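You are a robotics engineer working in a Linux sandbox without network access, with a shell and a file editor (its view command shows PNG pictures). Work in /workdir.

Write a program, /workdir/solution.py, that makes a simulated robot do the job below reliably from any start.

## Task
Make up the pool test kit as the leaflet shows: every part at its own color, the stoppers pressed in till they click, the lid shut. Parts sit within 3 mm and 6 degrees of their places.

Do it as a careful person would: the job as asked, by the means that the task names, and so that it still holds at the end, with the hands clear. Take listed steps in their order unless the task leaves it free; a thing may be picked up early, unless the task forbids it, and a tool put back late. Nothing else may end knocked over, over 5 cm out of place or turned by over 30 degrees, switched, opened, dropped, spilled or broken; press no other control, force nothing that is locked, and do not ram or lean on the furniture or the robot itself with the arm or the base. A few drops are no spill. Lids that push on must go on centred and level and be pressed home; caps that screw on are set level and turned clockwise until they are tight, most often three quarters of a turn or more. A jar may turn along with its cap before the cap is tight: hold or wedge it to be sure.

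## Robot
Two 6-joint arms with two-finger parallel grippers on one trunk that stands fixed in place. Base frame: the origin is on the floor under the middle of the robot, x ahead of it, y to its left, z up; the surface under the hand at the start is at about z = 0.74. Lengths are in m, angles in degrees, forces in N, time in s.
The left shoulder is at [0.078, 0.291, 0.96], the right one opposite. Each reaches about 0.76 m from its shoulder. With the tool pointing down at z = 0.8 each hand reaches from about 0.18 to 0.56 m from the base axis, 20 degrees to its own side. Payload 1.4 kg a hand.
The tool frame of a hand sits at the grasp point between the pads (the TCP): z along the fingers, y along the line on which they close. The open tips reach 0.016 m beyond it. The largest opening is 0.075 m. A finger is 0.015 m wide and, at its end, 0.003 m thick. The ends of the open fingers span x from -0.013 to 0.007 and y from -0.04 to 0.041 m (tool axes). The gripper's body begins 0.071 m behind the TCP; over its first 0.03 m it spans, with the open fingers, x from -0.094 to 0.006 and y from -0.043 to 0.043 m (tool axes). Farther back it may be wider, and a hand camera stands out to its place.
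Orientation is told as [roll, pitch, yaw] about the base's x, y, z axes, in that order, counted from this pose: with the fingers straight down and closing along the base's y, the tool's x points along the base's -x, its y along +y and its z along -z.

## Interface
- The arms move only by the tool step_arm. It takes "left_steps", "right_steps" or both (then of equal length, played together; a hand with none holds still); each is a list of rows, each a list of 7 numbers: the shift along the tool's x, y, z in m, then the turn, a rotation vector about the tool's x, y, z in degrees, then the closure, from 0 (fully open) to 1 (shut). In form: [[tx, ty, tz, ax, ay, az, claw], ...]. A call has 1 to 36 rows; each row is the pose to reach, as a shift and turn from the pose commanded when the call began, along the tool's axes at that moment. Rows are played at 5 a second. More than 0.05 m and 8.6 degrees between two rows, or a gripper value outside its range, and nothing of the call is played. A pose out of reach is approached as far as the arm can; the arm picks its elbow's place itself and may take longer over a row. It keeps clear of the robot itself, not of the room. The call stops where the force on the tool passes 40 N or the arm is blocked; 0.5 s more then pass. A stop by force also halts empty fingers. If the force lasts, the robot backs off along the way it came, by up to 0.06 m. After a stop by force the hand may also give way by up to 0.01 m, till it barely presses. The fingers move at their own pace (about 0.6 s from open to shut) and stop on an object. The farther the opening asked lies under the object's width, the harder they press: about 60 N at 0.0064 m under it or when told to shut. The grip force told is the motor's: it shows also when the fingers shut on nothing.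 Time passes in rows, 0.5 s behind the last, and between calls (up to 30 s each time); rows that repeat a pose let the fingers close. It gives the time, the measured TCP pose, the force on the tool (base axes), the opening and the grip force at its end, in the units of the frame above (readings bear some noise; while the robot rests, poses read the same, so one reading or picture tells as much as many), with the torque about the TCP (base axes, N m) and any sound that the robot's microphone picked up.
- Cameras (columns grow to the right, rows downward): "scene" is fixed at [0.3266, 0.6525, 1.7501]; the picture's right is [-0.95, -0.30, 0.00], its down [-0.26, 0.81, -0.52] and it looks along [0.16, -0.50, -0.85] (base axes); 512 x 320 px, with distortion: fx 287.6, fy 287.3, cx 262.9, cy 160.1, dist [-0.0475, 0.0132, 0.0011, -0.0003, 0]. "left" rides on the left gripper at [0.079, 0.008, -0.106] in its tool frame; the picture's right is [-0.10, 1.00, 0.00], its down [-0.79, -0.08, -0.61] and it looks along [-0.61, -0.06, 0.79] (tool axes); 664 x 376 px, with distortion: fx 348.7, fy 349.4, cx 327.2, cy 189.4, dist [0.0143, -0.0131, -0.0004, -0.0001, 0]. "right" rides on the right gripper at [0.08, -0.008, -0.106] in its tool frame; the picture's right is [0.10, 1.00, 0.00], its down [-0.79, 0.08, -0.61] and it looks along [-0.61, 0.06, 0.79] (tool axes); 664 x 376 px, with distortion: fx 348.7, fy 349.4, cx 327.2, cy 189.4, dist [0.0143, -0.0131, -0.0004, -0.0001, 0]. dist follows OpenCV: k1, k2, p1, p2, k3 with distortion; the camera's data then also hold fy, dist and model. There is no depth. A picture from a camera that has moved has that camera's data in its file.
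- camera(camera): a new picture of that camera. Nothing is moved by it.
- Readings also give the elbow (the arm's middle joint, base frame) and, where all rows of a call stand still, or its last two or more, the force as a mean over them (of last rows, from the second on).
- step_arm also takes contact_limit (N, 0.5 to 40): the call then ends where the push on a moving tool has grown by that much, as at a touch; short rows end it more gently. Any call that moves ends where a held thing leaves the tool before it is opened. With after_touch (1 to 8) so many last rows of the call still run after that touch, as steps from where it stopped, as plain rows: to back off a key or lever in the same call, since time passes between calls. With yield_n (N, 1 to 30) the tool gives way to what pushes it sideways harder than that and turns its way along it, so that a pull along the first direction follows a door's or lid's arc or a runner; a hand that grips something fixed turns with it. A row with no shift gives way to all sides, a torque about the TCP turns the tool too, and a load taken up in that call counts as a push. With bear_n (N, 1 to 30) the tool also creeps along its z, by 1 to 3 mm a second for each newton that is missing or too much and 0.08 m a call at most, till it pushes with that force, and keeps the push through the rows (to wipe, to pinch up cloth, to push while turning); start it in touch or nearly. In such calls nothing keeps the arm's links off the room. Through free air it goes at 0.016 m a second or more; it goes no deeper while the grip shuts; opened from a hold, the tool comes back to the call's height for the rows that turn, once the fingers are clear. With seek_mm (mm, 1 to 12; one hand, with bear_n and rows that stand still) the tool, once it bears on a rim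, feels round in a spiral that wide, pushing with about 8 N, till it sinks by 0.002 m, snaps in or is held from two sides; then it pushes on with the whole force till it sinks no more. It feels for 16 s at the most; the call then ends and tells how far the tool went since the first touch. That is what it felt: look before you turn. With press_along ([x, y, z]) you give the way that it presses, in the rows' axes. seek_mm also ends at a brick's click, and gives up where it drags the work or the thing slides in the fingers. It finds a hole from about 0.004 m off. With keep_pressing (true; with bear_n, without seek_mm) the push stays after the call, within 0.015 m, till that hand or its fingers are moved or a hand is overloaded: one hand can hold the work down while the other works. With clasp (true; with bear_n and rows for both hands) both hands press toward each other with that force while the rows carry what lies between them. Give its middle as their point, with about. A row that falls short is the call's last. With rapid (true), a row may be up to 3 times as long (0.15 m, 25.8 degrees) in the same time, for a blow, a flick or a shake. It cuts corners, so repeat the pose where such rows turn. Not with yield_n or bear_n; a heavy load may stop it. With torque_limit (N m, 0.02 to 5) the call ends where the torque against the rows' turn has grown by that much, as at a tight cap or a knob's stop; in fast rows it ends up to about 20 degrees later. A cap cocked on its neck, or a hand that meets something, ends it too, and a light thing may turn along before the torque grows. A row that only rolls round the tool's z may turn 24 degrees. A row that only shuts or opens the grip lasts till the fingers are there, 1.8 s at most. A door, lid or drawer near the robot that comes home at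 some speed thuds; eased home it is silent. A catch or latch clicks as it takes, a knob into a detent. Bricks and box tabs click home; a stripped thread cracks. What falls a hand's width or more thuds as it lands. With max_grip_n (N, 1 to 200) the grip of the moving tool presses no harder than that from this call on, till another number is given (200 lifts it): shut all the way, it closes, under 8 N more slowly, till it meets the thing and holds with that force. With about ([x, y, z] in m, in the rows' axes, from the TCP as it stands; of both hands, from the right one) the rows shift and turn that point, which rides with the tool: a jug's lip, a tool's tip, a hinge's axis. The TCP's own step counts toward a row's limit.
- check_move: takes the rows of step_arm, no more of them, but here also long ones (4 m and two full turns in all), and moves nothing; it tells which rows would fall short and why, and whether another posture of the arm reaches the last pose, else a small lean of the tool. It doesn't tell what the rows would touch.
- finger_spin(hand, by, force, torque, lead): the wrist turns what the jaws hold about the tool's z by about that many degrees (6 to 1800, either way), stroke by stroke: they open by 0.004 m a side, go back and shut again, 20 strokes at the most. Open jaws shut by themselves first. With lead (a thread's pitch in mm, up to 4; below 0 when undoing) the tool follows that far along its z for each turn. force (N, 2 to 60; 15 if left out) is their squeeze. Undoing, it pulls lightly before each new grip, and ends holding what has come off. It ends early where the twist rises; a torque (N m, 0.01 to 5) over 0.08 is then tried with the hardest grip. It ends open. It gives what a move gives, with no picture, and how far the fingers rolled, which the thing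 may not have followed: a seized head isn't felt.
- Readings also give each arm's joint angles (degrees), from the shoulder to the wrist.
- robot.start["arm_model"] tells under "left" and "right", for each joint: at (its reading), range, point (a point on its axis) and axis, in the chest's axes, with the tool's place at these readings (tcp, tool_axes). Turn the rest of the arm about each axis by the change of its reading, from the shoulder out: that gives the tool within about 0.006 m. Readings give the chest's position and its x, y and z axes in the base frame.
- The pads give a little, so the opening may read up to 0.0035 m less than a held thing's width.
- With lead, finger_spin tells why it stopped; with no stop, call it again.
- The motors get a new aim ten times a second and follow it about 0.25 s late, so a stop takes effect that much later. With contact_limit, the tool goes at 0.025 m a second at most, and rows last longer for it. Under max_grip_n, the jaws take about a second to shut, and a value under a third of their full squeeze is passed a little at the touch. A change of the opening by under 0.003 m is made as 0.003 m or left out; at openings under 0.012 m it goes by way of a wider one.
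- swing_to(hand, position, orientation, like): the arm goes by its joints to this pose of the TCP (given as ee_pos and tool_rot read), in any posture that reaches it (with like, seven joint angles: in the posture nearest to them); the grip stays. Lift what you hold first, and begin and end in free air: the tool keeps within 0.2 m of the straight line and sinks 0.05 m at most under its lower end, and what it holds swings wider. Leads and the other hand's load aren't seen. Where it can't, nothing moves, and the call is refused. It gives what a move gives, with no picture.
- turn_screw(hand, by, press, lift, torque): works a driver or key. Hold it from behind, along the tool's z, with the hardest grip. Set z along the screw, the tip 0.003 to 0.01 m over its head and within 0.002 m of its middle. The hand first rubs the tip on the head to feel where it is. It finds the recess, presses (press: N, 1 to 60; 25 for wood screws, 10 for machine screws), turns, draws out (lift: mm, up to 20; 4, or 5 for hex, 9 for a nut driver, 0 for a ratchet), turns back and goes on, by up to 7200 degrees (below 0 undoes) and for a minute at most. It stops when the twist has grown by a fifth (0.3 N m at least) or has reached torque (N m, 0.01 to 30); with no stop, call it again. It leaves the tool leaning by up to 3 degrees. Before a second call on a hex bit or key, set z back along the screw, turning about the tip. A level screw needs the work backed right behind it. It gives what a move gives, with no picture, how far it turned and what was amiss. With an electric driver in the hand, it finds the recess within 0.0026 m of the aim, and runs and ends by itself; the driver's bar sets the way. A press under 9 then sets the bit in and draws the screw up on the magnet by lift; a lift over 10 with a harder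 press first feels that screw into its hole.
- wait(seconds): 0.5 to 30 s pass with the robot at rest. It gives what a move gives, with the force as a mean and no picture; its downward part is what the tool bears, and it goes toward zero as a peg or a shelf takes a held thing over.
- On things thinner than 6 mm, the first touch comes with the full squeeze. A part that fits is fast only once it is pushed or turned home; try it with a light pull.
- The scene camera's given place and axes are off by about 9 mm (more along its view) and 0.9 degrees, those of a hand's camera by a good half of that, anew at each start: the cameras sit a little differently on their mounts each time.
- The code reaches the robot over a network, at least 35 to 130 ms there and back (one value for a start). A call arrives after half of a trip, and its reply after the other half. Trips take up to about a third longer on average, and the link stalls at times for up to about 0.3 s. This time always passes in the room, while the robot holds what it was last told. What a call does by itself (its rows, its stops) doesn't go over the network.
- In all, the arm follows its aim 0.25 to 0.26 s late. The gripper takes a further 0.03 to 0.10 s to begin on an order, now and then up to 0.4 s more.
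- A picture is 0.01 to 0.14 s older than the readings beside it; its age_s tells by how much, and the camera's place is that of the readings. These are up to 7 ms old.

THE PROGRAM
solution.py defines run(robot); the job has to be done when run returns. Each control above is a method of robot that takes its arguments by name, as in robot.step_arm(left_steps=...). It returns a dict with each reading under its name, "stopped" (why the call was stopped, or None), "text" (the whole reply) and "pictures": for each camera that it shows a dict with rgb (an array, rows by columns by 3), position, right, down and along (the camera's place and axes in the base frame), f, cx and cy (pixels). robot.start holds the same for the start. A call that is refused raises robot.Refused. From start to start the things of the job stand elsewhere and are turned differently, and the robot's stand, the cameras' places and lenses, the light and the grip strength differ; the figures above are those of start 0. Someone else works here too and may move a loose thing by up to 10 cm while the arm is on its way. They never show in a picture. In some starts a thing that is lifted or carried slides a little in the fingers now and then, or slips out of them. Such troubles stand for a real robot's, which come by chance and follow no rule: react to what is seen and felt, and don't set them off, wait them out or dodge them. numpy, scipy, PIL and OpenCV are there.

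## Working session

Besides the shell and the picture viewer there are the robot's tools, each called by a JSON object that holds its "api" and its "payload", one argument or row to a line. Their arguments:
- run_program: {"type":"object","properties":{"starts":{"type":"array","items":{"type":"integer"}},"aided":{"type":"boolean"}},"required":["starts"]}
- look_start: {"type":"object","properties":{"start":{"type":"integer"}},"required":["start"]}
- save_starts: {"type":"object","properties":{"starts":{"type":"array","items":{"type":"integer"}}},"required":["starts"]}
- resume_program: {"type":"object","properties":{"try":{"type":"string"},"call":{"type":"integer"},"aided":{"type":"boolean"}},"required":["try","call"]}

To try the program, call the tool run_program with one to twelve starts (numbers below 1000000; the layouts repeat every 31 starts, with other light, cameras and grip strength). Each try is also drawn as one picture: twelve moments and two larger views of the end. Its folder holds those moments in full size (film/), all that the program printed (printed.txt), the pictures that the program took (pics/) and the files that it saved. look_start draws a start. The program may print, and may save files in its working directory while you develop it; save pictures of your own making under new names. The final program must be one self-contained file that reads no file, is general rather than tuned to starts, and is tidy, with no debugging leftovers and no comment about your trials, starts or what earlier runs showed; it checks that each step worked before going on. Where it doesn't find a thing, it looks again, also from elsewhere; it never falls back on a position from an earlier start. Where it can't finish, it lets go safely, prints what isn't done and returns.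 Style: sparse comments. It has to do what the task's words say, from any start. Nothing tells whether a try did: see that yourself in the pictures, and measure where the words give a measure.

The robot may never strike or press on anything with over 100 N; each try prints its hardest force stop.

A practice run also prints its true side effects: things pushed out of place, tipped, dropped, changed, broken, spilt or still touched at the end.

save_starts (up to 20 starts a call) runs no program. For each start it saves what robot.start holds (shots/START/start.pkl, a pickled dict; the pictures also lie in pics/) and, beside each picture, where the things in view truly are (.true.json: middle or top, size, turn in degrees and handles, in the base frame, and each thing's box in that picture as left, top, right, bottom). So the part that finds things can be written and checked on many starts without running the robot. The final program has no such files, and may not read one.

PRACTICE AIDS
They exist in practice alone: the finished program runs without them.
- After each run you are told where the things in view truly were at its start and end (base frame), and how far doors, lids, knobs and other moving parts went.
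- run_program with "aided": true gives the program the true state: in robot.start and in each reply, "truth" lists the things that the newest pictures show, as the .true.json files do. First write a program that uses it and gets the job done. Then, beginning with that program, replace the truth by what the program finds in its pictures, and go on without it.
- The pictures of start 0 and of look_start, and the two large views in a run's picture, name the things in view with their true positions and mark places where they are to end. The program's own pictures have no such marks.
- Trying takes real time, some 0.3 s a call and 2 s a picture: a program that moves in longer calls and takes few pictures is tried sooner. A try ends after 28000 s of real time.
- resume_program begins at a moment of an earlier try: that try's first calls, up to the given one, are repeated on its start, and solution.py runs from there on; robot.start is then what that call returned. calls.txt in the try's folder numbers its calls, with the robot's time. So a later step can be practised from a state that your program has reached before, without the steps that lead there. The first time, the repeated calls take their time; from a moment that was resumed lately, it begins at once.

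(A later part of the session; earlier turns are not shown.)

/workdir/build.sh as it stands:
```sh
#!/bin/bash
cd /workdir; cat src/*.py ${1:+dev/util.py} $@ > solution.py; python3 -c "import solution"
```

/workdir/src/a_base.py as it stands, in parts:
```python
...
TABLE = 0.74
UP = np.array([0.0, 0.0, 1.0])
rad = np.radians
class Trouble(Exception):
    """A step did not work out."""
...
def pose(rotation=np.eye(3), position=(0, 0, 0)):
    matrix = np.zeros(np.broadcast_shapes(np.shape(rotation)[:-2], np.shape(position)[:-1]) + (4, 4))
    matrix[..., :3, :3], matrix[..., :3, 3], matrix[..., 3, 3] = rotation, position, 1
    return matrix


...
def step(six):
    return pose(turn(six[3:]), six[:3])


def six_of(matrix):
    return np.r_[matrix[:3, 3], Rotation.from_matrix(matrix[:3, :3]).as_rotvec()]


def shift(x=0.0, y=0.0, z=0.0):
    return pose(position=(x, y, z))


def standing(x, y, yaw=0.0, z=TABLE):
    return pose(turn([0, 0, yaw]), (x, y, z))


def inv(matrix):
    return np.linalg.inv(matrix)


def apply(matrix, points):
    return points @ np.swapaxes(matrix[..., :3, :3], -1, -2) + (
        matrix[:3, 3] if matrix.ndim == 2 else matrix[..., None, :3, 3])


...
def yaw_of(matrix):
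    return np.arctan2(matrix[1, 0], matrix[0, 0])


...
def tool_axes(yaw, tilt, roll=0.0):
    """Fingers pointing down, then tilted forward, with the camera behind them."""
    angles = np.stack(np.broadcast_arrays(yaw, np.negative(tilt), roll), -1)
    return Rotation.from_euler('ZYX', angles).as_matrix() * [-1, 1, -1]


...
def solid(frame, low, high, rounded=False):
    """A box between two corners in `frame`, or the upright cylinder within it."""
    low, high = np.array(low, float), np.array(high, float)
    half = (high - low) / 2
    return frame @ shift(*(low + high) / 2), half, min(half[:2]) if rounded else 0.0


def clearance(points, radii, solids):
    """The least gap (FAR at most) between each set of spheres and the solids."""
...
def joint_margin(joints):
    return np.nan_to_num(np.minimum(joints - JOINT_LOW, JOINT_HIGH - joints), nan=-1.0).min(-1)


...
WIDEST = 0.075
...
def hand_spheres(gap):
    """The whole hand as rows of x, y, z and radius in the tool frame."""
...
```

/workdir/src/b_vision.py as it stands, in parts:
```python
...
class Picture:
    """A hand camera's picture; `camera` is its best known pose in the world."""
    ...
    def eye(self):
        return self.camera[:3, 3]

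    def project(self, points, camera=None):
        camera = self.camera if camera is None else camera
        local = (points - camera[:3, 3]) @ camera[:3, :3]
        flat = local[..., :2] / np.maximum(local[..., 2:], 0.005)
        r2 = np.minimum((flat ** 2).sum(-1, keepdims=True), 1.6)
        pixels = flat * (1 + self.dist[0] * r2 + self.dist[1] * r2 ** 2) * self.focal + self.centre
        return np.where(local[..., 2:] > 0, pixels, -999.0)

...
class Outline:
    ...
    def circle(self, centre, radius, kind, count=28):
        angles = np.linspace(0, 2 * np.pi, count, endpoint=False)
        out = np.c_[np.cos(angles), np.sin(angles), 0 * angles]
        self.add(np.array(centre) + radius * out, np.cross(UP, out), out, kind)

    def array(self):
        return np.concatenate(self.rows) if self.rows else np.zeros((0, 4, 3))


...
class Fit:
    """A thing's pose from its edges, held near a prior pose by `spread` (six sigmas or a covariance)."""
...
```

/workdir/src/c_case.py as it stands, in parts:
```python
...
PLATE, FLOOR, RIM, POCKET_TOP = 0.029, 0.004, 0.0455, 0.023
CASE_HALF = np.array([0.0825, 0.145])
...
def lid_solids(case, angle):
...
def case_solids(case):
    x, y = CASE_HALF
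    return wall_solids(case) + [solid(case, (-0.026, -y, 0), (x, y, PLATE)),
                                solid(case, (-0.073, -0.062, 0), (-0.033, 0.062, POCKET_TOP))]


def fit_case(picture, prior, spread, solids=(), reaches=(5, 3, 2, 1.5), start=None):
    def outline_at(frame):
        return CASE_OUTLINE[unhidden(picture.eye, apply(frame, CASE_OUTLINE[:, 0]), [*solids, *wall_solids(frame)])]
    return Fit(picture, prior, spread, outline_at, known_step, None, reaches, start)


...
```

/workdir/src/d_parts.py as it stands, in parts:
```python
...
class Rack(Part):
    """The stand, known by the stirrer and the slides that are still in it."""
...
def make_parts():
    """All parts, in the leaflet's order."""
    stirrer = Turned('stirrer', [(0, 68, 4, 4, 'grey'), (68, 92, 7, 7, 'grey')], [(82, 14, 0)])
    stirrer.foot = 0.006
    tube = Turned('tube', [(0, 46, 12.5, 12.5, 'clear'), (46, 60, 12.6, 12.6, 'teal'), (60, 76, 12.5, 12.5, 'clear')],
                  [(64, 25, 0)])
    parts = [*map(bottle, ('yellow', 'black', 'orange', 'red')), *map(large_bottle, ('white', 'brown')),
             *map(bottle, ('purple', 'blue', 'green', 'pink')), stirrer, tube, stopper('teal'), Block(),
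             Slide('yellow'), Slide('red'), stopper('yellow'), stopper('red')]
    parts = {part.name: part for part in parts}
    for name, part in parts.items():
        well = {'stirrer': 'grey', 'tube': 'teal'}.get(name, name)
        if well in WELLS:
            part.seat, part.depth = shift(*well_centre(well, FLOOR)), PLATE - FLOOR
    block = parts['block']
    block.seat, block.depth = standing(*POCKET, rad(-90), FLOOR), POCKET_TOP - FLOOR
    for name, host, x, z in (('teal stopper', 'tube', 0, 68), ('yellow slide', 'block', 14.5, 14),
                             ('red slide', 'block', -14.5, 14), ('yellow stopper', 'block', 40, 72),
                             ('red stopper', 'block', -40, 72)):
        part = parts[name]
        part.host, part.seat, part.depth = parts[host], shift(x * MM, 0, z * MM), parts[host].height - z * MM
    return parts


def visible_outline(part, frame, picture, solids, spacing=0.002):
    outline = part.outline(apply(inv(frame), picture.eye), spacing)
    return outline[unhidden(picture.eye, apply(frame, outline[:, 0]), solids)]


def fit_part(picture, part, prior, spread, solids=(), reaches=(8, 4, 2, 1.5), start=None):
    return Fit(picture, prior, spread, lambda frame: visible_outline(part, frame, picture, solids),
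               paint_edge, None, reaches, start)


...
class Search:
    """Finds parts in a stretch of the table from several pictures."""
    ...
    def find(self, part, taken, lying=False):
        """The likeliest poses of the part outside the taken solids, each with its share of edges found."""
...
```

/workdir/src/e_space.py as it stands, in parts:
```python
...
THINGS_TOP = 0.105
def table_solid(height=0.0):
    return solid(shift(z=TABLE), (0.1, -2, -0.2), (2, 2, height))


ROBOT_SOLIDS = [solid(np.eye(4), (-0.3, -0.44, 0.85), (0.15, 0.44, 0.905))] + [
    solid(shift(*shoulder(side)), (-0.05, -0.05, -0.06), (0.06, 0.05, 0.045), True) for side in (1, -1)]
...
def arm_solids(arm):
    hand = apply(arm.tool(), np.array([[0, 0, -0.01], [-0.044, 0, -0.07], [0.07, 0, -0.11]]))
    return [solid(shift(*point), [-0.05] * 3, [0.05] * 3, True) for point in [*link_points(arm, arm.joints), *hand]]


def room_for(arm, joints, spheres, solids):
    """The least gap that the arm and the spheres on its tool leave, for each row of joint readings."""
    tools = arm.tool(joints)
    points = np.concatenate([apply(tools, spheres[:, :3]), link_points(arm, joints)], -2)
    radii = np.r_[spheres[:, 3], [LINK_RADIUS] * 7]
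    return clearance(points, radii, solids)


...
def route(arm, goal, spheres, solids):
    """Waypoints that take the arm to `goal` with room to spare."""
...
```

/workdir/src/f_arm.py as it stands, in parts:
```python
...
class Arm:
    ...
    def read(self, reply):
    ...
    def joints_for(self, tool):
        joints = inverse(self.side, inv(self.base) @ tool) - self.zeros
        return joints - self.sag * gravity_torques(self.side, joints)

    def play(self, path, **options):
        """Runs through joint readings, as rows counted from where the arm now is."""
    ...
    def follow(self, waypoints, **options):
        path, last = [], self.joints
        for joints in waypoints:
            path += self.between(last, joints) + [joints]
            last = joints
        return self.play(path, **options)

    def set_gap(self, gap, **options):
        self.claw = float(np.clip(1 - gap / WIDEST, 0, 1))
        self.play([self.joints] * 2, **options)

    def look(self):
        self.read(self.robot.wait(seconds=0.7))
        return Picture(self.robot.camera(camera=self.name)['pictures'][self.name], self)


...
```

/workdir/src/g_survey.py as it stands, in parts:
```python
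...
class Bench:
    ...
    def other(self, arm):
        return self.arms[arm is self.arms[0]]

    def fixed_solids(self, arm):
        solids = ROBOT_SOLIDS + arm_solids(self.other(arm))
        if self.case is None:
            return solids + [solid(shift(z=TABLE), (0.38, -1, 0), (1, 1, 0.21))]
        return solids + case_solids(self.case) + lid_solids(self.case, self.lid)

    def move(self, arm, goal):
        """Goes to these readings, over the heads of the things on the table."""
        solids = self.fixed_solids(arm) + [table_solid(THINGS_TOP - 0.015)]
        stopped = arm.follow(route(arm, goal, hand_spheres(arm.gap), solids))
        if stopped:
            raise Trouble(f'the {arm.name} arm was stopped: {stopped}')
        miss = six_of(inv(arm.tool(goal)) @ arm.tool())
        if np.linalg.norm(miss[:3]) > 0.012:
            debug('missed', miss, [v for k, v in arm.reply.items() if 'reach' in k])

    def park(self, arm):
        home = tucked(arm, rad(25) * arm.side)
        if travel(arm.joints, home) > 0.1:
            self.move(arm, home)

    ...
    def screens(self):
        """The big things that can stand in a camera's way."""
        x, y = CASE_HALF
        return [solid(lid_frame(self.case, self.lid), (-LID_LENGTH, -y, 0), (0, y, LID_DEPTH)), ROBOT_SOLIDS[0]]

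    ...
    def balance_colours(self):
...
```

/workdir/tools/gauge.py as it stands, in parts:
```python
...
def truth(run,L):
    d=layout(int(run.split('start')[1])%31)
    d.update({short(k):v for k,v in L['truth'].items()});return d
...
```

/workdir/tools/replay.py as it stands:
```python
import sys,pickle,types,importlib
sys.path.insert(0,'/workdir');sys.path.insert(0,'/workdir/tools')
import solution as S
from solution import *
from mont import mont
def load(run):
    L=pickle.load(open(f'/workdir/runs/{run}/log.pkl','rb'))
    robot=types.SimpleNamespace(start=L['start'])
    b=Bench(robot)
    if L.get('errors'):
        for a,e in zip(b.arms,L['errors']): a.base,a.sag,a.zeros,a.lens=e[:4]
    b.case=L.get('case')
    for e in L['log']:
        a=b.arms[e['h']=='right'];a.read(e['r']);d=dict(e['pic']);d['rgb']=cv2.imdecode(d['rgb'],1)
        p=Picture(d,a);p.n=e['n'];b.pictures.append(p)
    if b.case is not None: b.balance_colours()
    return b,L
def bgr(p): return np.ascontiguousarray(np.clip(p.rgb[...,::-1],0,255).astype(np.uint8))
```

View /workdir/start0/pics/000_scene.png

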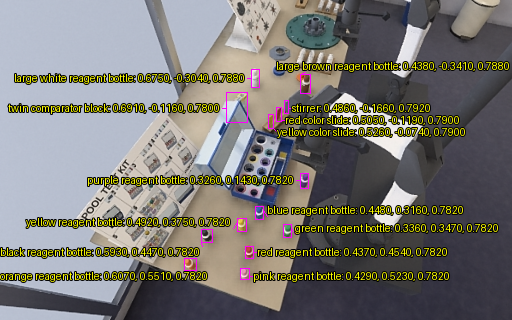

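```bash
cd /workdir && ls runs runs/009_start0 v | head -120; tail -5 runs/009_start0/calls.txt | cut -c1-250; cat tools/layouts.py tools/mont.py tools/gauge.py
```

```text
runs:
002_start1
003_start0
004_start0
005_start0
006_start0
006_start3
007_start0
007_start3
008_start0
009_start0
010_start1
010_start14
010_start18
010_start3
010_start6
010_start7
010_start9

runs/009_start0:
calls.txt
film
film.png
log.pkl
pics
printed.txt
solution.py

v:
a.png
b.png
cal0.pkl
colours.pkl
fit0.pkl
layouts.pkl
m.png
truth.pkl
x0.npy
82 136.8 s camera
83 142.1 s step_arm
84 143.3 s wait
85 143.4 s camera
86 146.4 s step_arm
import json,glob,pickle,numpy as np
SHORT={'twin comparator block':'block','stirrer':'stirrer','sample tube':'tube'}
def short(n):
    if n in SHORT: return SHORT[n]
    n=n.replace(' reagent bottle','').replace('large ','').replace(' color slide',' slide')
    return n
def layout(s):
    d={}
    for f in glob.glob(f'/workdir/shots/{s}/pics/*.true.json'):
        for t in json.load(open(f))['things']: d[short(t['name'])]=t
    return d
if __name__=='__main__':
    names=set()
    for s in range(20): names|=set(layout(s))
    print(sorted(names))
    for s in range(20):
        d=layout(s);o=f'{s:2d} n={len(d)} '
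        for k in d:
            if 'case' in k or k in('block','red slide','white','brown','tube'):
                c=d[k]['centre'];r=np.hypot(c[0]-.06,c[1]+.3);b=np.degrees(np.arctan2(c[1]+.3,c[0]-.06))
                if k in('block','red slide'): o+=f"{k[:5]}({c[0]:.2f},{c[1]:.2f}) r{r:.2f} rel{(d[k]['yaw']-b+180)%360-180:.0f}; "
                else: o+=f"{k[:9]} r{r:.2f}; "
        print(o)
import sys,cv2,numpy as np
def mont(files,out,cols=2,scale=1.0,labels=True):
    ims=[]
    for f in files:
        im=cv2.imread(f) if isinstance(f,str) else f
        im=cv2.resize(im,None,fx=scale,fy=scale,interpolation=cv2.INTER_CUBIC if scale>1 else cv2.INTER_AREA)
        if labels and isinstance(f,str): cv2.putText(im,f[-34:],(3,12),0,0.4,(0,255,255),1)
        ims.append(im)
    h=max(i.shape[0] for i in ims);w=max(i.shape[1] for i in ims)
    rows=(len(ims)+cols-1)//cols
    M=np.zeros((rows*h,cols*w,3),np.uint8)
    for k,i in enumerate(ims):
        M[k//cols*h:k//cols*h+i.shape[0],k%cols*w:k%cols*w+i.shape[1]]=i
    cv2.imwrite(out,M)
if __name__=='__main__':
    mont(sys.argv[4:],sys.argv[1],int(sys.argv[2]),float(sys.argv[3]))
from replay import *
from layouts import short,layout
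from scipy.optimize import minimize
RUNS=['009_start0']+[f'010_start{s}' for s in (1,3,6,7,9,14,18)]
def truth(run,L):
    d=layout(int(run.split('start')[1])%31)
    d.update({short(k):v for k,v in L['truth'].items()});return d
def gauge(b,T):
    names=[n for n in T if n in('yellow','orange','red','purple','blue','green','pink','brown') or 'stopper' in n]
    P=np.array([[*T[n]['centre'][:2],TABLE+z] for n in names for z in ((.008,.016) if 'stopper' in n else (.02,.07))])
    maps=[cv2.GaussianBlur(np.linalg.norm((l:=p.log-p.log.mean(2,keepdims=True))-np.median(l.reshape(-1,3),0),axis=2).clip(0,.5),(0,0),5) for p in b.pictures]
    def f(x):
        Q=apply(standing(x[0]*.01,x[1]*.01,x[2]*.02,0),P);s=0
        for p,m in zip(b.pictures,maps):
            px=p.project(Q);s+=(sample(m,px)*p.shows(p.project(P))).sum()
        return -s
    x=minimize(f,np.zeros(3),method='Powell').x
    return standing(x[0]*.01,x[1]*.01,x[2]*.02,0)
if __name__=='__main__':
    out={}
    for run in RUNS:
        b,L=load(run);T=truth(run,L);G=gauge(b,T)
        out[run]={n:G@standing(*t['centre'][:2],rad(t['yaw'])) for n,t in T.items() if 'yaw' in t}
        print(run,len(T),G[:2,3]*1e3,np.degrees(yaw_of(G)).round(2))
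    pickle.dump(out,open('../v/truth.pkl','wb'))
```

```bash
cd /workdir && cat > src/h_plan.py <<'EOF'
# ---------------------------------------------------------------- choosing grips

PAD = np.array([-0.002, 0.0, 0.006])
TILTS = np.arange(-50, 71, 5)
CARRY = THINGS_TOP + 0.005


class Grip:
    """A way to hold a part: the tool's pose in the part's frame."""

    def __init__(self, hold, tilt):
        yaw, point, self.width, cost = hold
        self.tool = pose(tool_axes(rad(yaw), rad(tilt)), point) @ shift(*-PAD)
        self.cost = cost + (max(0, 15 - tilt) / 15 + max(0, tilt - 30) / 20)


def grips_for(part):
    def fits(grip):
        spheres = hand_spheres(grip.width + 0.012)
        return clearance(apply(grip.tool, spheres[:, :3]), spheres[:, 3], part.solids(np.eye(4))) > 0.002
    return list(filter(fits, (Grip(hold, tilt) for hold in part.holds for tilt in TILTS)))


def strain(joints):
    """A cost for postures in which the arm is hard to steer."""
    margin = np.degrees(joint_margin(joints))
    stretch = np.nan_to_num(-np.degrees(joints[..., 2]))
    return np.where(margin > 2, np.maximum(0, 8 - margin) / 4 + (np.maximum(0, stretch - 30) / 15) ** 2, np.inf)


def laden_ways(tools, bottom, sideways):
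    """Ways to leave with the part, as costs and world shifts: straight up, or back and then up."""
    rise = max(TABLE + CARRY - bottom, 0.04)
    back = np.cross(UP, tools[:, :3, 1])
    ways = [(0.0, [(0, 0), (0, 0.25), (0, 0.6), (0, 1)]), (0.5, [(0, 0), (0, 0.35), (0.015, 0.6), (0.04, 1)])]
    if sideways:
        ways += [(1.5, [(0, 0), (0.03, 0.06), (0.07, 0.1), (0.1, 1)])]
    return [(cost, np.stack([b * back + u * rise * UP for b, u in way], 1)) for cost, way in ways]


def empty_ways(tools):
    """Ways for the open hand to leave, ending where its camera sees the part well."""
    out, back = -tools[:, :3, 2], np.cross(UP, tools[:, :3, 1])
    spheres = hand_spheres(0.04)
    lowest = (apply(tools, spheres[:, :3])[..., 2] - spheres[:, 3]).min(1) + 0.085 * out[:, 2]
    rise = np.maximum(TABLE + CARRY - lowest, 0)[:, None]
    end = 0.085 * out + rise * (UP + 0.5 * back)
    return [(0.0, np.stack([0 * out, 0.025 * out, 0.055 * out, end], 1)),
            (0.5, np.stack([0 * out, 0 * out + 0.025 * UP, 0.9 * end * UP + 0.3 * end * (1 - UP), end], 1))]


class Reach:
    """An arm's way to a grip: the tool's pose, the fingers' opening, and the shifts that lead away from it."""

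    def __init__(self, cost=np.inf, tool=None, opening=0.0, empty=None, laden=None):
        self.cost, self.tool, self.opening, self.empty, self.laden = cost, tool, opening, empty, laden


def cheapest(arm, tools, ways, gaps, solids, wanted):
    """For each tool pose the cost, the shifts and the opening of its best way out."""
    costs, chosen, openings = np.full(len(tools), np.inf), np.zeros((len(tools), 4, 3)), np.zeros(len(tools))
    for extra, shifts in ways:
        joints = arm.joints_for(pose(position=shifts) @ tools[:, None])
        effort = extra + 0.2 * strain(joints).max(1)
        for gap, penalty in gaps:
            keep = np.flatnonzero(effort + penalty < costs)
            if len(keep):
                room = room_for(arm, joints[keep], hand_spheres(gap), solids).min(1)
                cost = effort[keep] + penalty + np.where(room > 0.0005, 4 * np.maximum(0, 1 - room / wanted) ** 2, np.inf)
                better = keep[cost < costs[keep]]
                costs[keep] = np.minimum(cost, costs[keep])
                chosen[better], openings[better] = shifts[better], gap
    return costs, chosen, openings


def reaches(arm, part, frame, grips, solids, snug, taking):
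    """The best Reach for each grip on the part at `frame`; `snug` solids may touch the part."""
    spins = [standing(0, 0, a, 0) for a in np.arange(0, 2 * np.pi, rad(10))] if part.round else [np.eye(4)]
    tools = np.array([frame @ spin @ grip.tool for grip in grips for spin in spins])
    owner = np.repeat(np.arange(len(grips)), len(spins))
    widths = np.array([grip.width for grip in grips])[owner]
    joints = arm.joints_for(tools)
    costs = 0.6 * strain(joints) + 0.3 * abs(joints[:, 5])
    usable = np.flatnonzero(np.isfinite(costs) & (abs(tools[:, 2, 1]) < 0.2) & (tools[:, 2, 2] < -0.2))
    best = [Reach() for _ in grips]
    body = part.spheres()
    centres = apply(frame, body[:, :3])
    around = solids + snug + [table_solid()]
    for width in set(widths[usable]):
        mine = usable[widths[usable] == width]
        mine = mine[room_for(arm, joints[mine], hand_spheres(width + 0.006), around) > 0.0005]
        if not len(mine):
            continue
        gaps = [(width + 0.024, 0), (width + 0.012, 1)] if taking else [(width + 0.01, 0), (width + 0.006, 0.5)]
        wanted = 0.012 if taking else 0.006
        coming, empty, openings = cheapest(arm, tools[mine], empty_ways(tools[mine]), gaps, around, wanted)
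        ways = [(np.where(clearance(centres + shifts[:, 1:, None], body[:, 3], solids).min(1) > 0.001, cost, np.inf), shifts)
                for cost, shifts in laden_ways(tools[mine], (centres[:, 2] - body[:, 3]).min(), not snug)]
        going, laden, _ = cheapest(arm, tools[mine], ways, [(width, 0)], around, wanted)
        for k, cost, *rest in zip(mine, costs[mine] + coming + going, openings, empty, laden):
            if cost < best[owner[k]].cost:
                best[owner[k]] = Reach(cost, tools[k], *rest)
    return best


EOF
python3 - <<'EOF'
import re
p='/workdir/src/f_arm.py';s=open(p).read()
s=s.replace('''    def set_gap(self''','''    def glide(self, tools, stride=0.015, **options):
        """Goes through true tool poses in straight lines."""
        path, last = [], self.tool()
        for tool in tools:
            change = six_of(inv(last) @ tool)
            count = int(max(np.linalg.norm(change[:3]) / stride, np.linalg.norm(change[3:]) / rad(4))) + 1
            path += [last @ step(change * (k + 1) / count) for k in range(count)]
            last = tool
        joints = self.joints_for(np.array(path + [last]))
        if not np.isfinite(joints).all():
            raise Trouble(f'out of the {self.name} arm\\'s reach')
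        return self.play(joints, **options)

    def miss(self, tool):
        return np.linalg.norm(self.tool()[:3, 3] - tool[:3, 3])

    def settle(self, tool, tolerance=0.001, tries=3):
        """Corrects for what the joints' friction left of the last move."""
        for _ in range(tries):
            debug('   miss', (self.tool()[:3, 3] - tool[:3, 3]) * 1e3, self.force)
            if self.miss(tool) < tolerance or self.glide([tool]):
                break

    def set_gap(self''')
open(p,'w').write(s)
EOF
cat > src/i_job.py <<'EOF'
# ---------------------------------------------------------------- the job

SEARCH_ORDER = ('yellow', 'orange', 'red', 'purple', 'blue', 'green', 'pink', 'black', 'brown', 'rack', 'block',
                'tube', 'white', 'teal stopper', 'yellow stopper', 'red stopper')


def spread_at(spread, frame):
    """The covariance, in the axes of `frame`, of a thing that rides with the origin, which has this spread."""
    moves = np.array([six_of(inv(frame) @ step(d) @ frame) for d in np.diag(spread) * 1e-3]) * 1e3
    return moves.T @ moves


class Job(Bench):
    def __init__(self, robot):
        super().__init__(robot)
        self.parts = make_parts()
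        self.rack = Rack(self.parts)

    def things(self, *without):
        return [piece for part in (*self.parts.values(), self.rack) if part.pose is not None and part not in without
                for piece in part.solids(part.pose)]

    def find_parts(self):
        box = solid(self.case, (*-CASE_HALF, 0), (*CASE_HALF, RIM))
        search, taken = Search(self.pictures, (0.15, -0.62), (0.85, 0.64), self.screens() + [box]), [box]
        for name in SEARCH_ORDER:
            part = self.parts.get(name, self.rack)
            found = search.find(part, taken)
            if found:
                debug(name, found[0][0], found[0][1][:2, 3])
                part.pose = found[0][1]
                taken += part.solids(part.pose)
                if name not in ('block', 'tube'):
                    search.screens += part.solids(part.pose)
        for part, place in self.rack.members.items():
            part.pose = self.rack.pose @ place

    def seat_of(self, part):
        return (part.host.pose if part.host else self.case) @ part.seat

    def surroundings(self, arm, part):
        return self.things(part, part.host, self.rack) + ROBOT_SOLIDS + arm_solids(self.other(arm)) + lid_solids(self.case, self.lid)

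    def pick_reaches(self, arm, part, grips):
        solids = self.surroundings(arm, part) + case_solids(self.case) + (part.host.solids(part.host.pose) if part.host else [])
        rack = self.rack.solids(self.rack.pose)
        if part in self.rack.members:
            return reaches(arm, part, part.pose, grips, solids, rack, True)
        return reaches(arm, part, part.pose, grips, solids + rack, [], True)

    def seat_reaches(self, arm, part, grips):
        snug = case_solids(self.case) + (part.host.solids(part.host.pose) if part.host else [])
        return reaches(arm, part, self.seat_of(part), grips, self.surroundings(arm, part) + self.rack.solids(self.rack.pose), snug, False)

    def plan(self, part):
        grips, plans = grips_for(part), []
        for arm in self.arms:
            plans += [(grip.cost + take.cost + put.cost, arm, grip, take, put) for grip, take, put in zip(
                grips, self.pick_reaches(arm, part, grips), self.seat_reaches(arm, part, grips))]
        return min(plans, key=lambda plan: plan[0])

    def carry(self, arm, tool, part=None, held=None):
        spheres = hand_spheres(round(arm.gap, 3))
        if part:
            body = part.spheres()
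            spheres = np.r_[spheres, np.c_[apply(held, body[:, :3]), body[:, 3]]]
        solids = self.fixed_solids(arm) + [table_solid(THINGS_TOP - 0.015)]
        stopped = arm.follow(route(arm, arm.joints_for(tool), spheres, solids))
        if stopped:
            raise Trouble(f'the {arm.name} arm was stopped: {stopped}')

    def take(self, arm, part, grip, reach):
        self.park(self.other(arm))
        arm.claw = 1 - reach.opening / WIDEST
        self.carry(arm, shift(*reach.empty[-1]) @ reach.tool)
        picture = arm.look()
        fit = fit_part(picture, part, part.pose, np.r_[0.006, 0.006, 0.0015, 0.005, 0.005, 0.001 if part.round else 0.1],
                       self.things(part), (16, 8, 4, 2, 1.5))
        draw('take', picture, [fit])
        debug(' seen', fit.share, fit.hits, six_of(inv(part.pose) @ fit.pose) * 1e3)
        tool = fit.pose @ inv(part.pose) @ reach.tool
        arm.glide([shift(*s) @ tool for s in reach.empty[-2::-1]])
        arm.settle(tool, 0.0015)
        held = inv(arm.tool()) @ fit.pose
        arm.set_gap(0, max_grip_n=40)
        debug(' gap', arm.gap * 1e3, arm.grip, arm.force)
        arm.glide([shift(*s) @ tool for s in reach.laden[1:]])
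        part.pose = None
        self.rack.members.pop(part, None)
        held[1, 3] -= apply(held, apply(grip.tool, PAD))[1] - (held[:3, :3] @ (apply(grip.tool, PAD) * (1 - UP)))[1]
        return held

    def measure_held(self, picture, part, held):
        spread = spread_at(np.r_[0.002, 0.001, 0.002, rad([1, 2, 1])], held)
        fit = Fit(picture, picture.tool @ held, spread, lambda frame: visible_outline(part, frame, picture, []), paint_edge,
                  np.zeros_like(picture.hand), (16, 8, 4, 2, 1.5))
        debug(' held', fit.share, fit.hits, six_of(inv(picture.tool @ held) @ fit.pose) * 1e3)
        return fit

    def put(self, arm, part, grip, reach, held):
        picture = arm.look()
        fit = self.measure_held(picture, part, held)
        draw('held', picture, [fit])
        held = inv(picture.tool) @ fit.pose
        if part.round:
            wanted = inv(grip.tool)
            held = held @ standing(0, 0, -yaw_of(inv(wanted) @ held), 0)
        seat = inv(self.case) @ reach.tool @ inv(grip.tool)
        case = self.case
        tool = case @ seat @ inv(held)
        self.carry(arm, shift(*reach.laden[-1]) @ tool, part, held)
        arm.glide([shift(*s) @ tool for s in reach.laden[-2:0:-1] if s[2] > part.depth + 0.025] + [shift(z=part.depth + 0.025) @ tool])
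        for height in (0.008, 0.003):
            picture = arm.look()
            fit = self.measure_held(picture, part, held)
            rings = fit_case(picture, case, np.r_[[0.004] * 3, [0.01] * 3], self.things() + part.solids(fit.pose), (16, 8, 4, 2, 1.5))
            draw('put', picture, [fit, rings])
            debug(' case', rings.share, rings.hits, six_of(inv(case) @ rings.pose) * 1e3, 'rel', six_of(inv(rings.pose @ seat) @ fit.pose) * 1e3)
            case, held = rings.pose, inv(picture.tool) @ fit.pose
            tool = case @ seat @ inv(held)
            arm.glide([shift(z=part.depth + height) @ tool])
            arm.settle(shift(z=part.depth + height) @ tool, 0.0007)
        down = [float(v) for v in -arm.tool()[2, :3]]
        arm.play([arm.joints] * 3, bear_n=8, seek_mm=4, press_along=down)
        debug(' seek', (arm.tool()[:3, 3] - tool[:3, 3]) * 1e3, arm.force, extras(arm.reply))
        picture = arm.look()
        draw('in', picture, [])
        arm.set_gap(reach.opening)
        debug(' open', (arm.tool()[:3, 3] - tool[:3, 3]) * 1e3, arm.force, arm.gap)
        tool = arm.tool()
        arm.glide([shift(*s) @ tool for s in reach.empty[1:]])
        part.pose = self.seat_of(part)
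        picture = arm.look()
        rings = fit_case(picture, case, np.r_[[0.004] * 3, [0.01] * 3], self.things(), (16, 8, 4, 2, 1.5))
        fit = fit_part(picture, part, rings.pose @ seat, np.r_[[0.003] * 3, 0.03, 0.03, 0.001], self.things(part) + case_solids(case))
        draw('done', picture, [fit, rings])
        debug(' done', fit.share, fit.hits, six_of(inv(rings.pose @ seat) @ fit.pose) * 1e3)

    def install(self, part):
        cost, arm, grip, take, put = self.plan(part)
        debug(part.name, arm.name, cost, 'tilt', np.degrees(np.arccos(-grip.tool[2, 2])), grip.width)
        held = self.take(arm, part, grip, take)
        self.put(arm, part, grip, put, held)
        part.placed = True


EOF
cat > dev/util.py <<'EOF'
import pickle, time, sys, types, traceback, os
np.set_printoptions(precision=2, suppress=True, linewidth=190)
SPY=None
def debug(*a): print(f'[{SPY.n if SPY else 0}]',*[np.round(x,3) if isinstance(x,(float,np.floating)) else x for x in a])
def extras(r): return {k:v for k,v in r.items() if not k.startswith(('left_','right_','chest')) and k not in('text','pictures','truth','time_s') and v is not None}
def draw(tag,p,fits):
    if SPY is None: return
    im=cv2.resize(np.ascontiguousarray(p.rgb[...,::-1]),None,fx=2,fy=2,interpolation=cv2.INTER_CUBIC)
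    for f in fits:
        if f is None: continue
        for u,m in zip(p.project(apply(f.pose,f.edges[:,0])),f.miss): cv2.circle(im,tuple((2*u+.5).round().astype(int)),1,(0,255,0) if abs(m)<.9 else (255,0,255),-1)
    cv2.imwrite(f'd{SPY.n:04d}_{tag}.jpg',im[::-1,::-1],[cv2.IMWRITE_JPEG_QUALITY,80])
class Spy:
    def __init__(s,robot,n=0):
        global SPY; SPY=s
        s.r=robot; s.start=robot.start; s.Refused=robot.Refused; s.log=[]; s.last=robot.start; s.n=n; s.truth={}; s.marks={}; s.moves=[]
    def __getattr__(s,k):
        def call(**kw):
            s.n+=1; r=getattr(s.r,k)(**kw)
            for t in r.get('truth') or []: s.truth[t['name']]=t
            if k=='camera':
                d=dict(r['pictures'][kw['camera']]); d['rgb']=cv2.imencode('.png',np.asarray(d['rgb']))[1]
                s.log.append(dict(h=kw['camera'],n=s.n,r={a:b for a,b in s.last.items() if a not in('pictures','text')},pic=d,truth=r.get('truth')))
            elif 'left_ee_pos' in r: s.last=r; s.moves.append((s.n,k,kw,{a:b for a,b in r.items() if a not in('pictures','text','truth')}))
            return r
        return call
    def mark(s,j):
        s.marks[s.n]=pickle.dumps(state_of(j))
    def save(s,**kw):
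        pickle.dump(dict(log=s.log,start=dict(s.start),truth=s.truth,marks=s.marks,moves=s.moves,**kw),open('log.pkl','wb'))
def plain(o): return {k:v for k,v in vars(o).items() if isinstance(v,(np.ndarray,float,int,bool,type(None)))}
PART_STATE=('pose','placed')
def state_of(j):
    return dict(job=plain(j),arms=[plain(a) for a in j.arms],parts={p.name:{k:getattr(p,k) for k in PART_STATE} for p in(*j.parts.values(),j.rack)},members=[p.name for p in j.rack.members])
def restore(j,st):
    vars(j).update(st['job'])
    for a,d in zip(j.arms,st['arms']): vars(a).update(d)
    for p in(*j.parts.values(),j.rack): vars(p).update(st['parts'][p.name])
    j.rack.members={p:v for p,v in j.rack.members.items() if p.name in st['members']}
def resumed(robot,run,n):
    L=pickle.load(open(f'/workdir/runs/{run}/log.pkl','rb'))
    spy=Spy(robot,n);j=Job(types.SimpleNamespace(start=L['start']))
    if n in L.get('marks',{}): restore(j,pickle.loads(L['marks'][n]))
    else:
        for a,e in zip(j.arms,L['errors']): a.base,a.sag,a.zeros,a.lens=e[:4];a.claw=1
        j.case=L['case']
        for e in L['log']:
            a=j.arms[e['h']=='right'];a.read(e['r']);d=dict(e['pic']);d['rgb']=cv2.imdecode(d['rgb'],1);j.pictures.append(Picture(d,a))
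        j.balance_colours();j.find_parts()
    for a in j.arms: a.robot=spy;a.read(robot.start)
    spy.start=L['start'];spy.mark(j)
    return spy,j
def finish(spy,j): spy.mark(j);spy.save(case=j.case,errors=[(a.base,a.sag,a.zeros,a.lens) for a in j.arms])
EOF
cat > dev/x2.py <<'EOF'
def run(robot):
    spy,j=resumed(robot,'009_start0',86)
    try:
        for n in ('yellow','black'):
            j.install(j.parts[n]);spy.mark(j)
    finally: finish(spy,j)
EOF
./build.sh dev/x2.py
```

```text
(no output)
```

{"api": "resume_program", "payload": {
  "try": "009_start0",
  "call": 86,
  "aided": true
}}

```text
start 0: the program ran to its end; ended at 285 s after 58 calls; force stops 0; side effects: none; picture: runs/011_start0/film.png
truly, at the start (base frame, m): green reagent bottle middle [0.336, 0.347, 0.782], turned 141.0 degrees; red reagent bottle middle [0.437, 0.454, 0.782], turned -66.0 degrees; purple reagent bottle middle [0.326, 0.143, 0.782], turned 30.0 degrees; yellow reagent bottle middle [0.492, 0.375, 0.782], turned 167.0 degrees; black reagent bottle middle [0.593, 0.447, 0.782], turned -20.0 degrees; blue reagent bottle middle [0.448, 0.316, 0.782], turned 129.0 degrees; pink reagent bottle middle [0.429, 0.523, 0.782], turned 13.0 degrees; orange reagent bottle middle [0.607, 0.551, 0.782], turned -2.0 degrees; large brown reagent bottle middle [0.438, -0.341, 0.788], turned 107.0 degrees; large white reagent bottle middle [0.675, -0.304, 0.788], turned -121.0 degrees; twin comparator block middle [0.691, -0.116, 0.78], turned -106.0 degrees; red color slide middle [0.505, -0.119, 0.79], turned -114.0 degrees; yellow color slide middle [0.526, -0.074, 0.79], turned -114.0 degrees; sample tube middle [0.343, -0.269, 0.778], turned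 119.0 degrees; stirrer middle [0.486, -0.166, 0.792], turned -114.0 degrees; red stopper middle [0.389, -0.051, 0.751], turned 92.0 degrees
truly, at the end (base frame, m): green reagent bottle middle [0.336, 0.347, 0.782], turned 141.0 degrees; red reagent bottle middle [0.437, 0.454, 0.782], turned -66.0 degrees; purple reagent bottle middle [0.326, 0.143, 0.782], turned 30.0 degrees; yellow reagent bottle middle [0.545, 0.105, 0.786], turned 136.0 degrees; black reagent bottle middle [0.547, 0.15, 0.786], turned -72.0 degrees; blue reagent bottle middle [0.448, 0.316, 0.782], turned 129.0 degrees; pink reagent bottle middle [0.429, 0.523, 0.782], turned 13.0 degrees; orange reagent bottle middle [0.607, 0.551, 0.782], turned -2.0 degrees; large brown reagent bottle middle [0.438, -0.341, 0.788], turned 107.0 degrees; large white reagent bottle middle [0.675, -0.304, 0.788], turned -121.0 degrees; twin comparator block middle [0.691, -0.116, 0.78], turned -106.0 degrees; red color slide middle [0.505, -0.119, 0.79], turned -114.0 degrees; yellow color slide middle [0.526, -0.074, 0.79], turned -114.0 degrees; sample tube middle [0.343, -0.269, 0.778], turned 119.0 degrees; stirrer middle [0.486, -0.166, 0.792], turned -114.0 degrees; red stopper middle [0.389, -0.051, 0.751], turned 92.0 degrees
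-0.31]
[86] teal stopper 0.804 [ 0.39 -0.12]
[86] yellow stopper 0.709 [ 0.4  -0.18]
[86] red stopper 0.912 [ 0.38 -0.06]
[86] yellow left 0.267 tilt 20.0 0.026
[89]  seen 0.646 73 [ 1.17 -0.15 -0.82 -1.47 -1.82 -0.  ]
[90]    miss [ 1.57 -0.95  0.79] [-1.7 -0.4  0.2]
[91]    miss [ 3.03 -0.06  0.93] [-0.3  0.8  1.1]
[92]    miss [-1.48 -0.26 -3.25] [-1.5 -0.1 -0.5]
[94]  gap 25.2 34.7 [ 1.  -0.2  0.3]
[97]  held 0.425 48 [  3.13   0.29   0.97   6.52 -58.22  -0.11]
[101]  held 0.363 41 [ -0.78   0.17   1.25  -1.7  -15.01   0.33]
[101]  case 1.0 159 [-0.27 -0.13 -0.04 -0.81 -2.23 -0.29] rel [ -0.08   1.03  53.12   1.28 -12.34  -0.91]
[102]    miss [-0.18  0.69 -1.45] [-1.7  1.7 -0.5]
[103]    miss [ 1.93 -0.93 -0.65] [-2.8  1.1 -1.1]
[104]    miss [-1.98  0.45 -6.62] [ 2.7 -0.3 -1.3]
[107]  held 0.381 43 [ -0.65   0.27   1.02   1.06 -12.07   0.21]
[107]  case 0.989 185 [-0.39 -0.82 -0.19  0.33 -0.99 -1.57] rel [ -0.5    0.3   33.03   0.44 -13.22   3.21]
[108]    miss [ 2.3  -0.68  7.53] [ 1.8 -0.4  0.8]
[109]    miss [-0.04 -0.17  2.08] [ 1.  -0.4  0.6]
[110]    miss [-0.97  0.49 -2.08] [-2.   1.2 -0.6]
[112]  seek [ 1.14 -0.47  1.6 ] [-0.8  0.8 10.2] {"left joints allow a turn about the tool's z of": [120.0, -120.0], 'the left tool went since the first touch': [0.0003, -0.0001, -0.0002]}
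[115]  open [0.52 0.47 3.57] [ 1.  -0.3  0.4] 0.036
[118]  done 0.585 48 [-2.03  0.07  1.45 -1.22 -9.74  0.  ]
[118] black left 0.457 tilt 30.0 0.026
[121]  seen 0.593 67 [-1.18 -0.23  0.14 -0.21 -0.2  -0.  ]
[122]    miss [-0.04  0.87  4.74] [-5.3 -1.2  0.5]
[123]    miss [ 1.58 -1.32 -0.04] [-1.6 -0.9  0.2]
[124]    miss [-0.06  0.33 -1.84] [-8.7 -3.   0.1]
[126]  gap 25.2 35.6 [-0.2 -0.3  1.3]
[129]  held 0.575 65 [  6.25   0.56  -1.46   2.27 -73.75  -0.13]
[133]  held 0.558 63 [ 0.42  0.4  -0.23  1.54  1.19  0.65]
[133]  case 0.994 169 [ 0.4   0.02 -0.26 -0.62 -1.02  1.13] rel [ 0.81 -0.65 52.28  0.28  0.98  0.51]
[134]    miss [ 0.13 -0.02  0.05] [-1.6  0.  -0.1]
[136]  held 0.593 67 [ 0.09 -0.2  -0.14 -6.45  3.78  0.25]
[136]  case 0.994 177 [-0.    0.93 -0.4  -0.42  0.65  2.47] rel [ 0.52 -0.98 33.09 -5.42  5.32 -1.61]
[137]    miss [ 0.28  0.46 -0.28] [ 6.3 -3.  -1. ]
[138]  seek [ 3.36 -1.73 -3.23] [-2.9 -0.5 12.4] {"left joints allow a turn about the tool's z of": [90.0, -140.0], 'the left tool went since the first touch': [0.0002, -0.0003, -0.0007]}
[141]  open [ 0.45 -1.2  -7.58] [-3.6  1.4  9. ] 0.036
[144]  done 0.667 40 [-0.78  1.06  1.   23.75 -8.89 -0.  ]
```

```bash
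cd /workdir/runs/011_start0 && ls *.jpg && python3 ../../tools/mont.py ../../v/m.png 2 0.7 d0089_take.jpg d0097_held.jpg d0107_put.jpg d0114_in.jpg d0136_put.jpg d0144_done.jpg; cat calls.txt | tail -58 | head -34 | tr '\n' ';'
```

```text
d0089_take.jpg
d0097_held.jpg
d0101_put.jpg
d0107_put.jpg
d0114_in.jpg
d0118_done.jpg
d0121_take.jpg
d0129_held.jpg
d0133_put.jpg
d0136_put.jpg
d0140_in.jpg
d0144_done.jpg
87 178.8 s step_arm;88 180.0 s wait;89 180.1 s camera;90 182.3 s step_arm;91 183.3 s step_arm;92 184.2 s step_arm;93 185.2 s step_arm;94 187.0 s step_arm;95 189.3 s step_arm;96 190.6 s wait;97 190.7 s camera;98 193.9 s step_arm;99 195.7 s step_arm;100 197.0 s wait;101 197.1 s camera;102 198.4 s step_arm;103 199.3 s step_arm;104 200.3 s step_arm;105 201.2 s step_arm;106 202.5 s wait;107 202.6 s camera;108 203.7 s step_arm;109 204.7 s step_arm;110 205.7 s step_arm;111 206.6 s step_arm;112 226.0 s step_arm;113 227.2 s wait;114 227.3 s camera;115 229.3 s step_arm;116 231.5 s step_arm;117 232.8 s wait;118 232.8 s camera;119 236.4 s step_arm;120 237.7 s wait;
```

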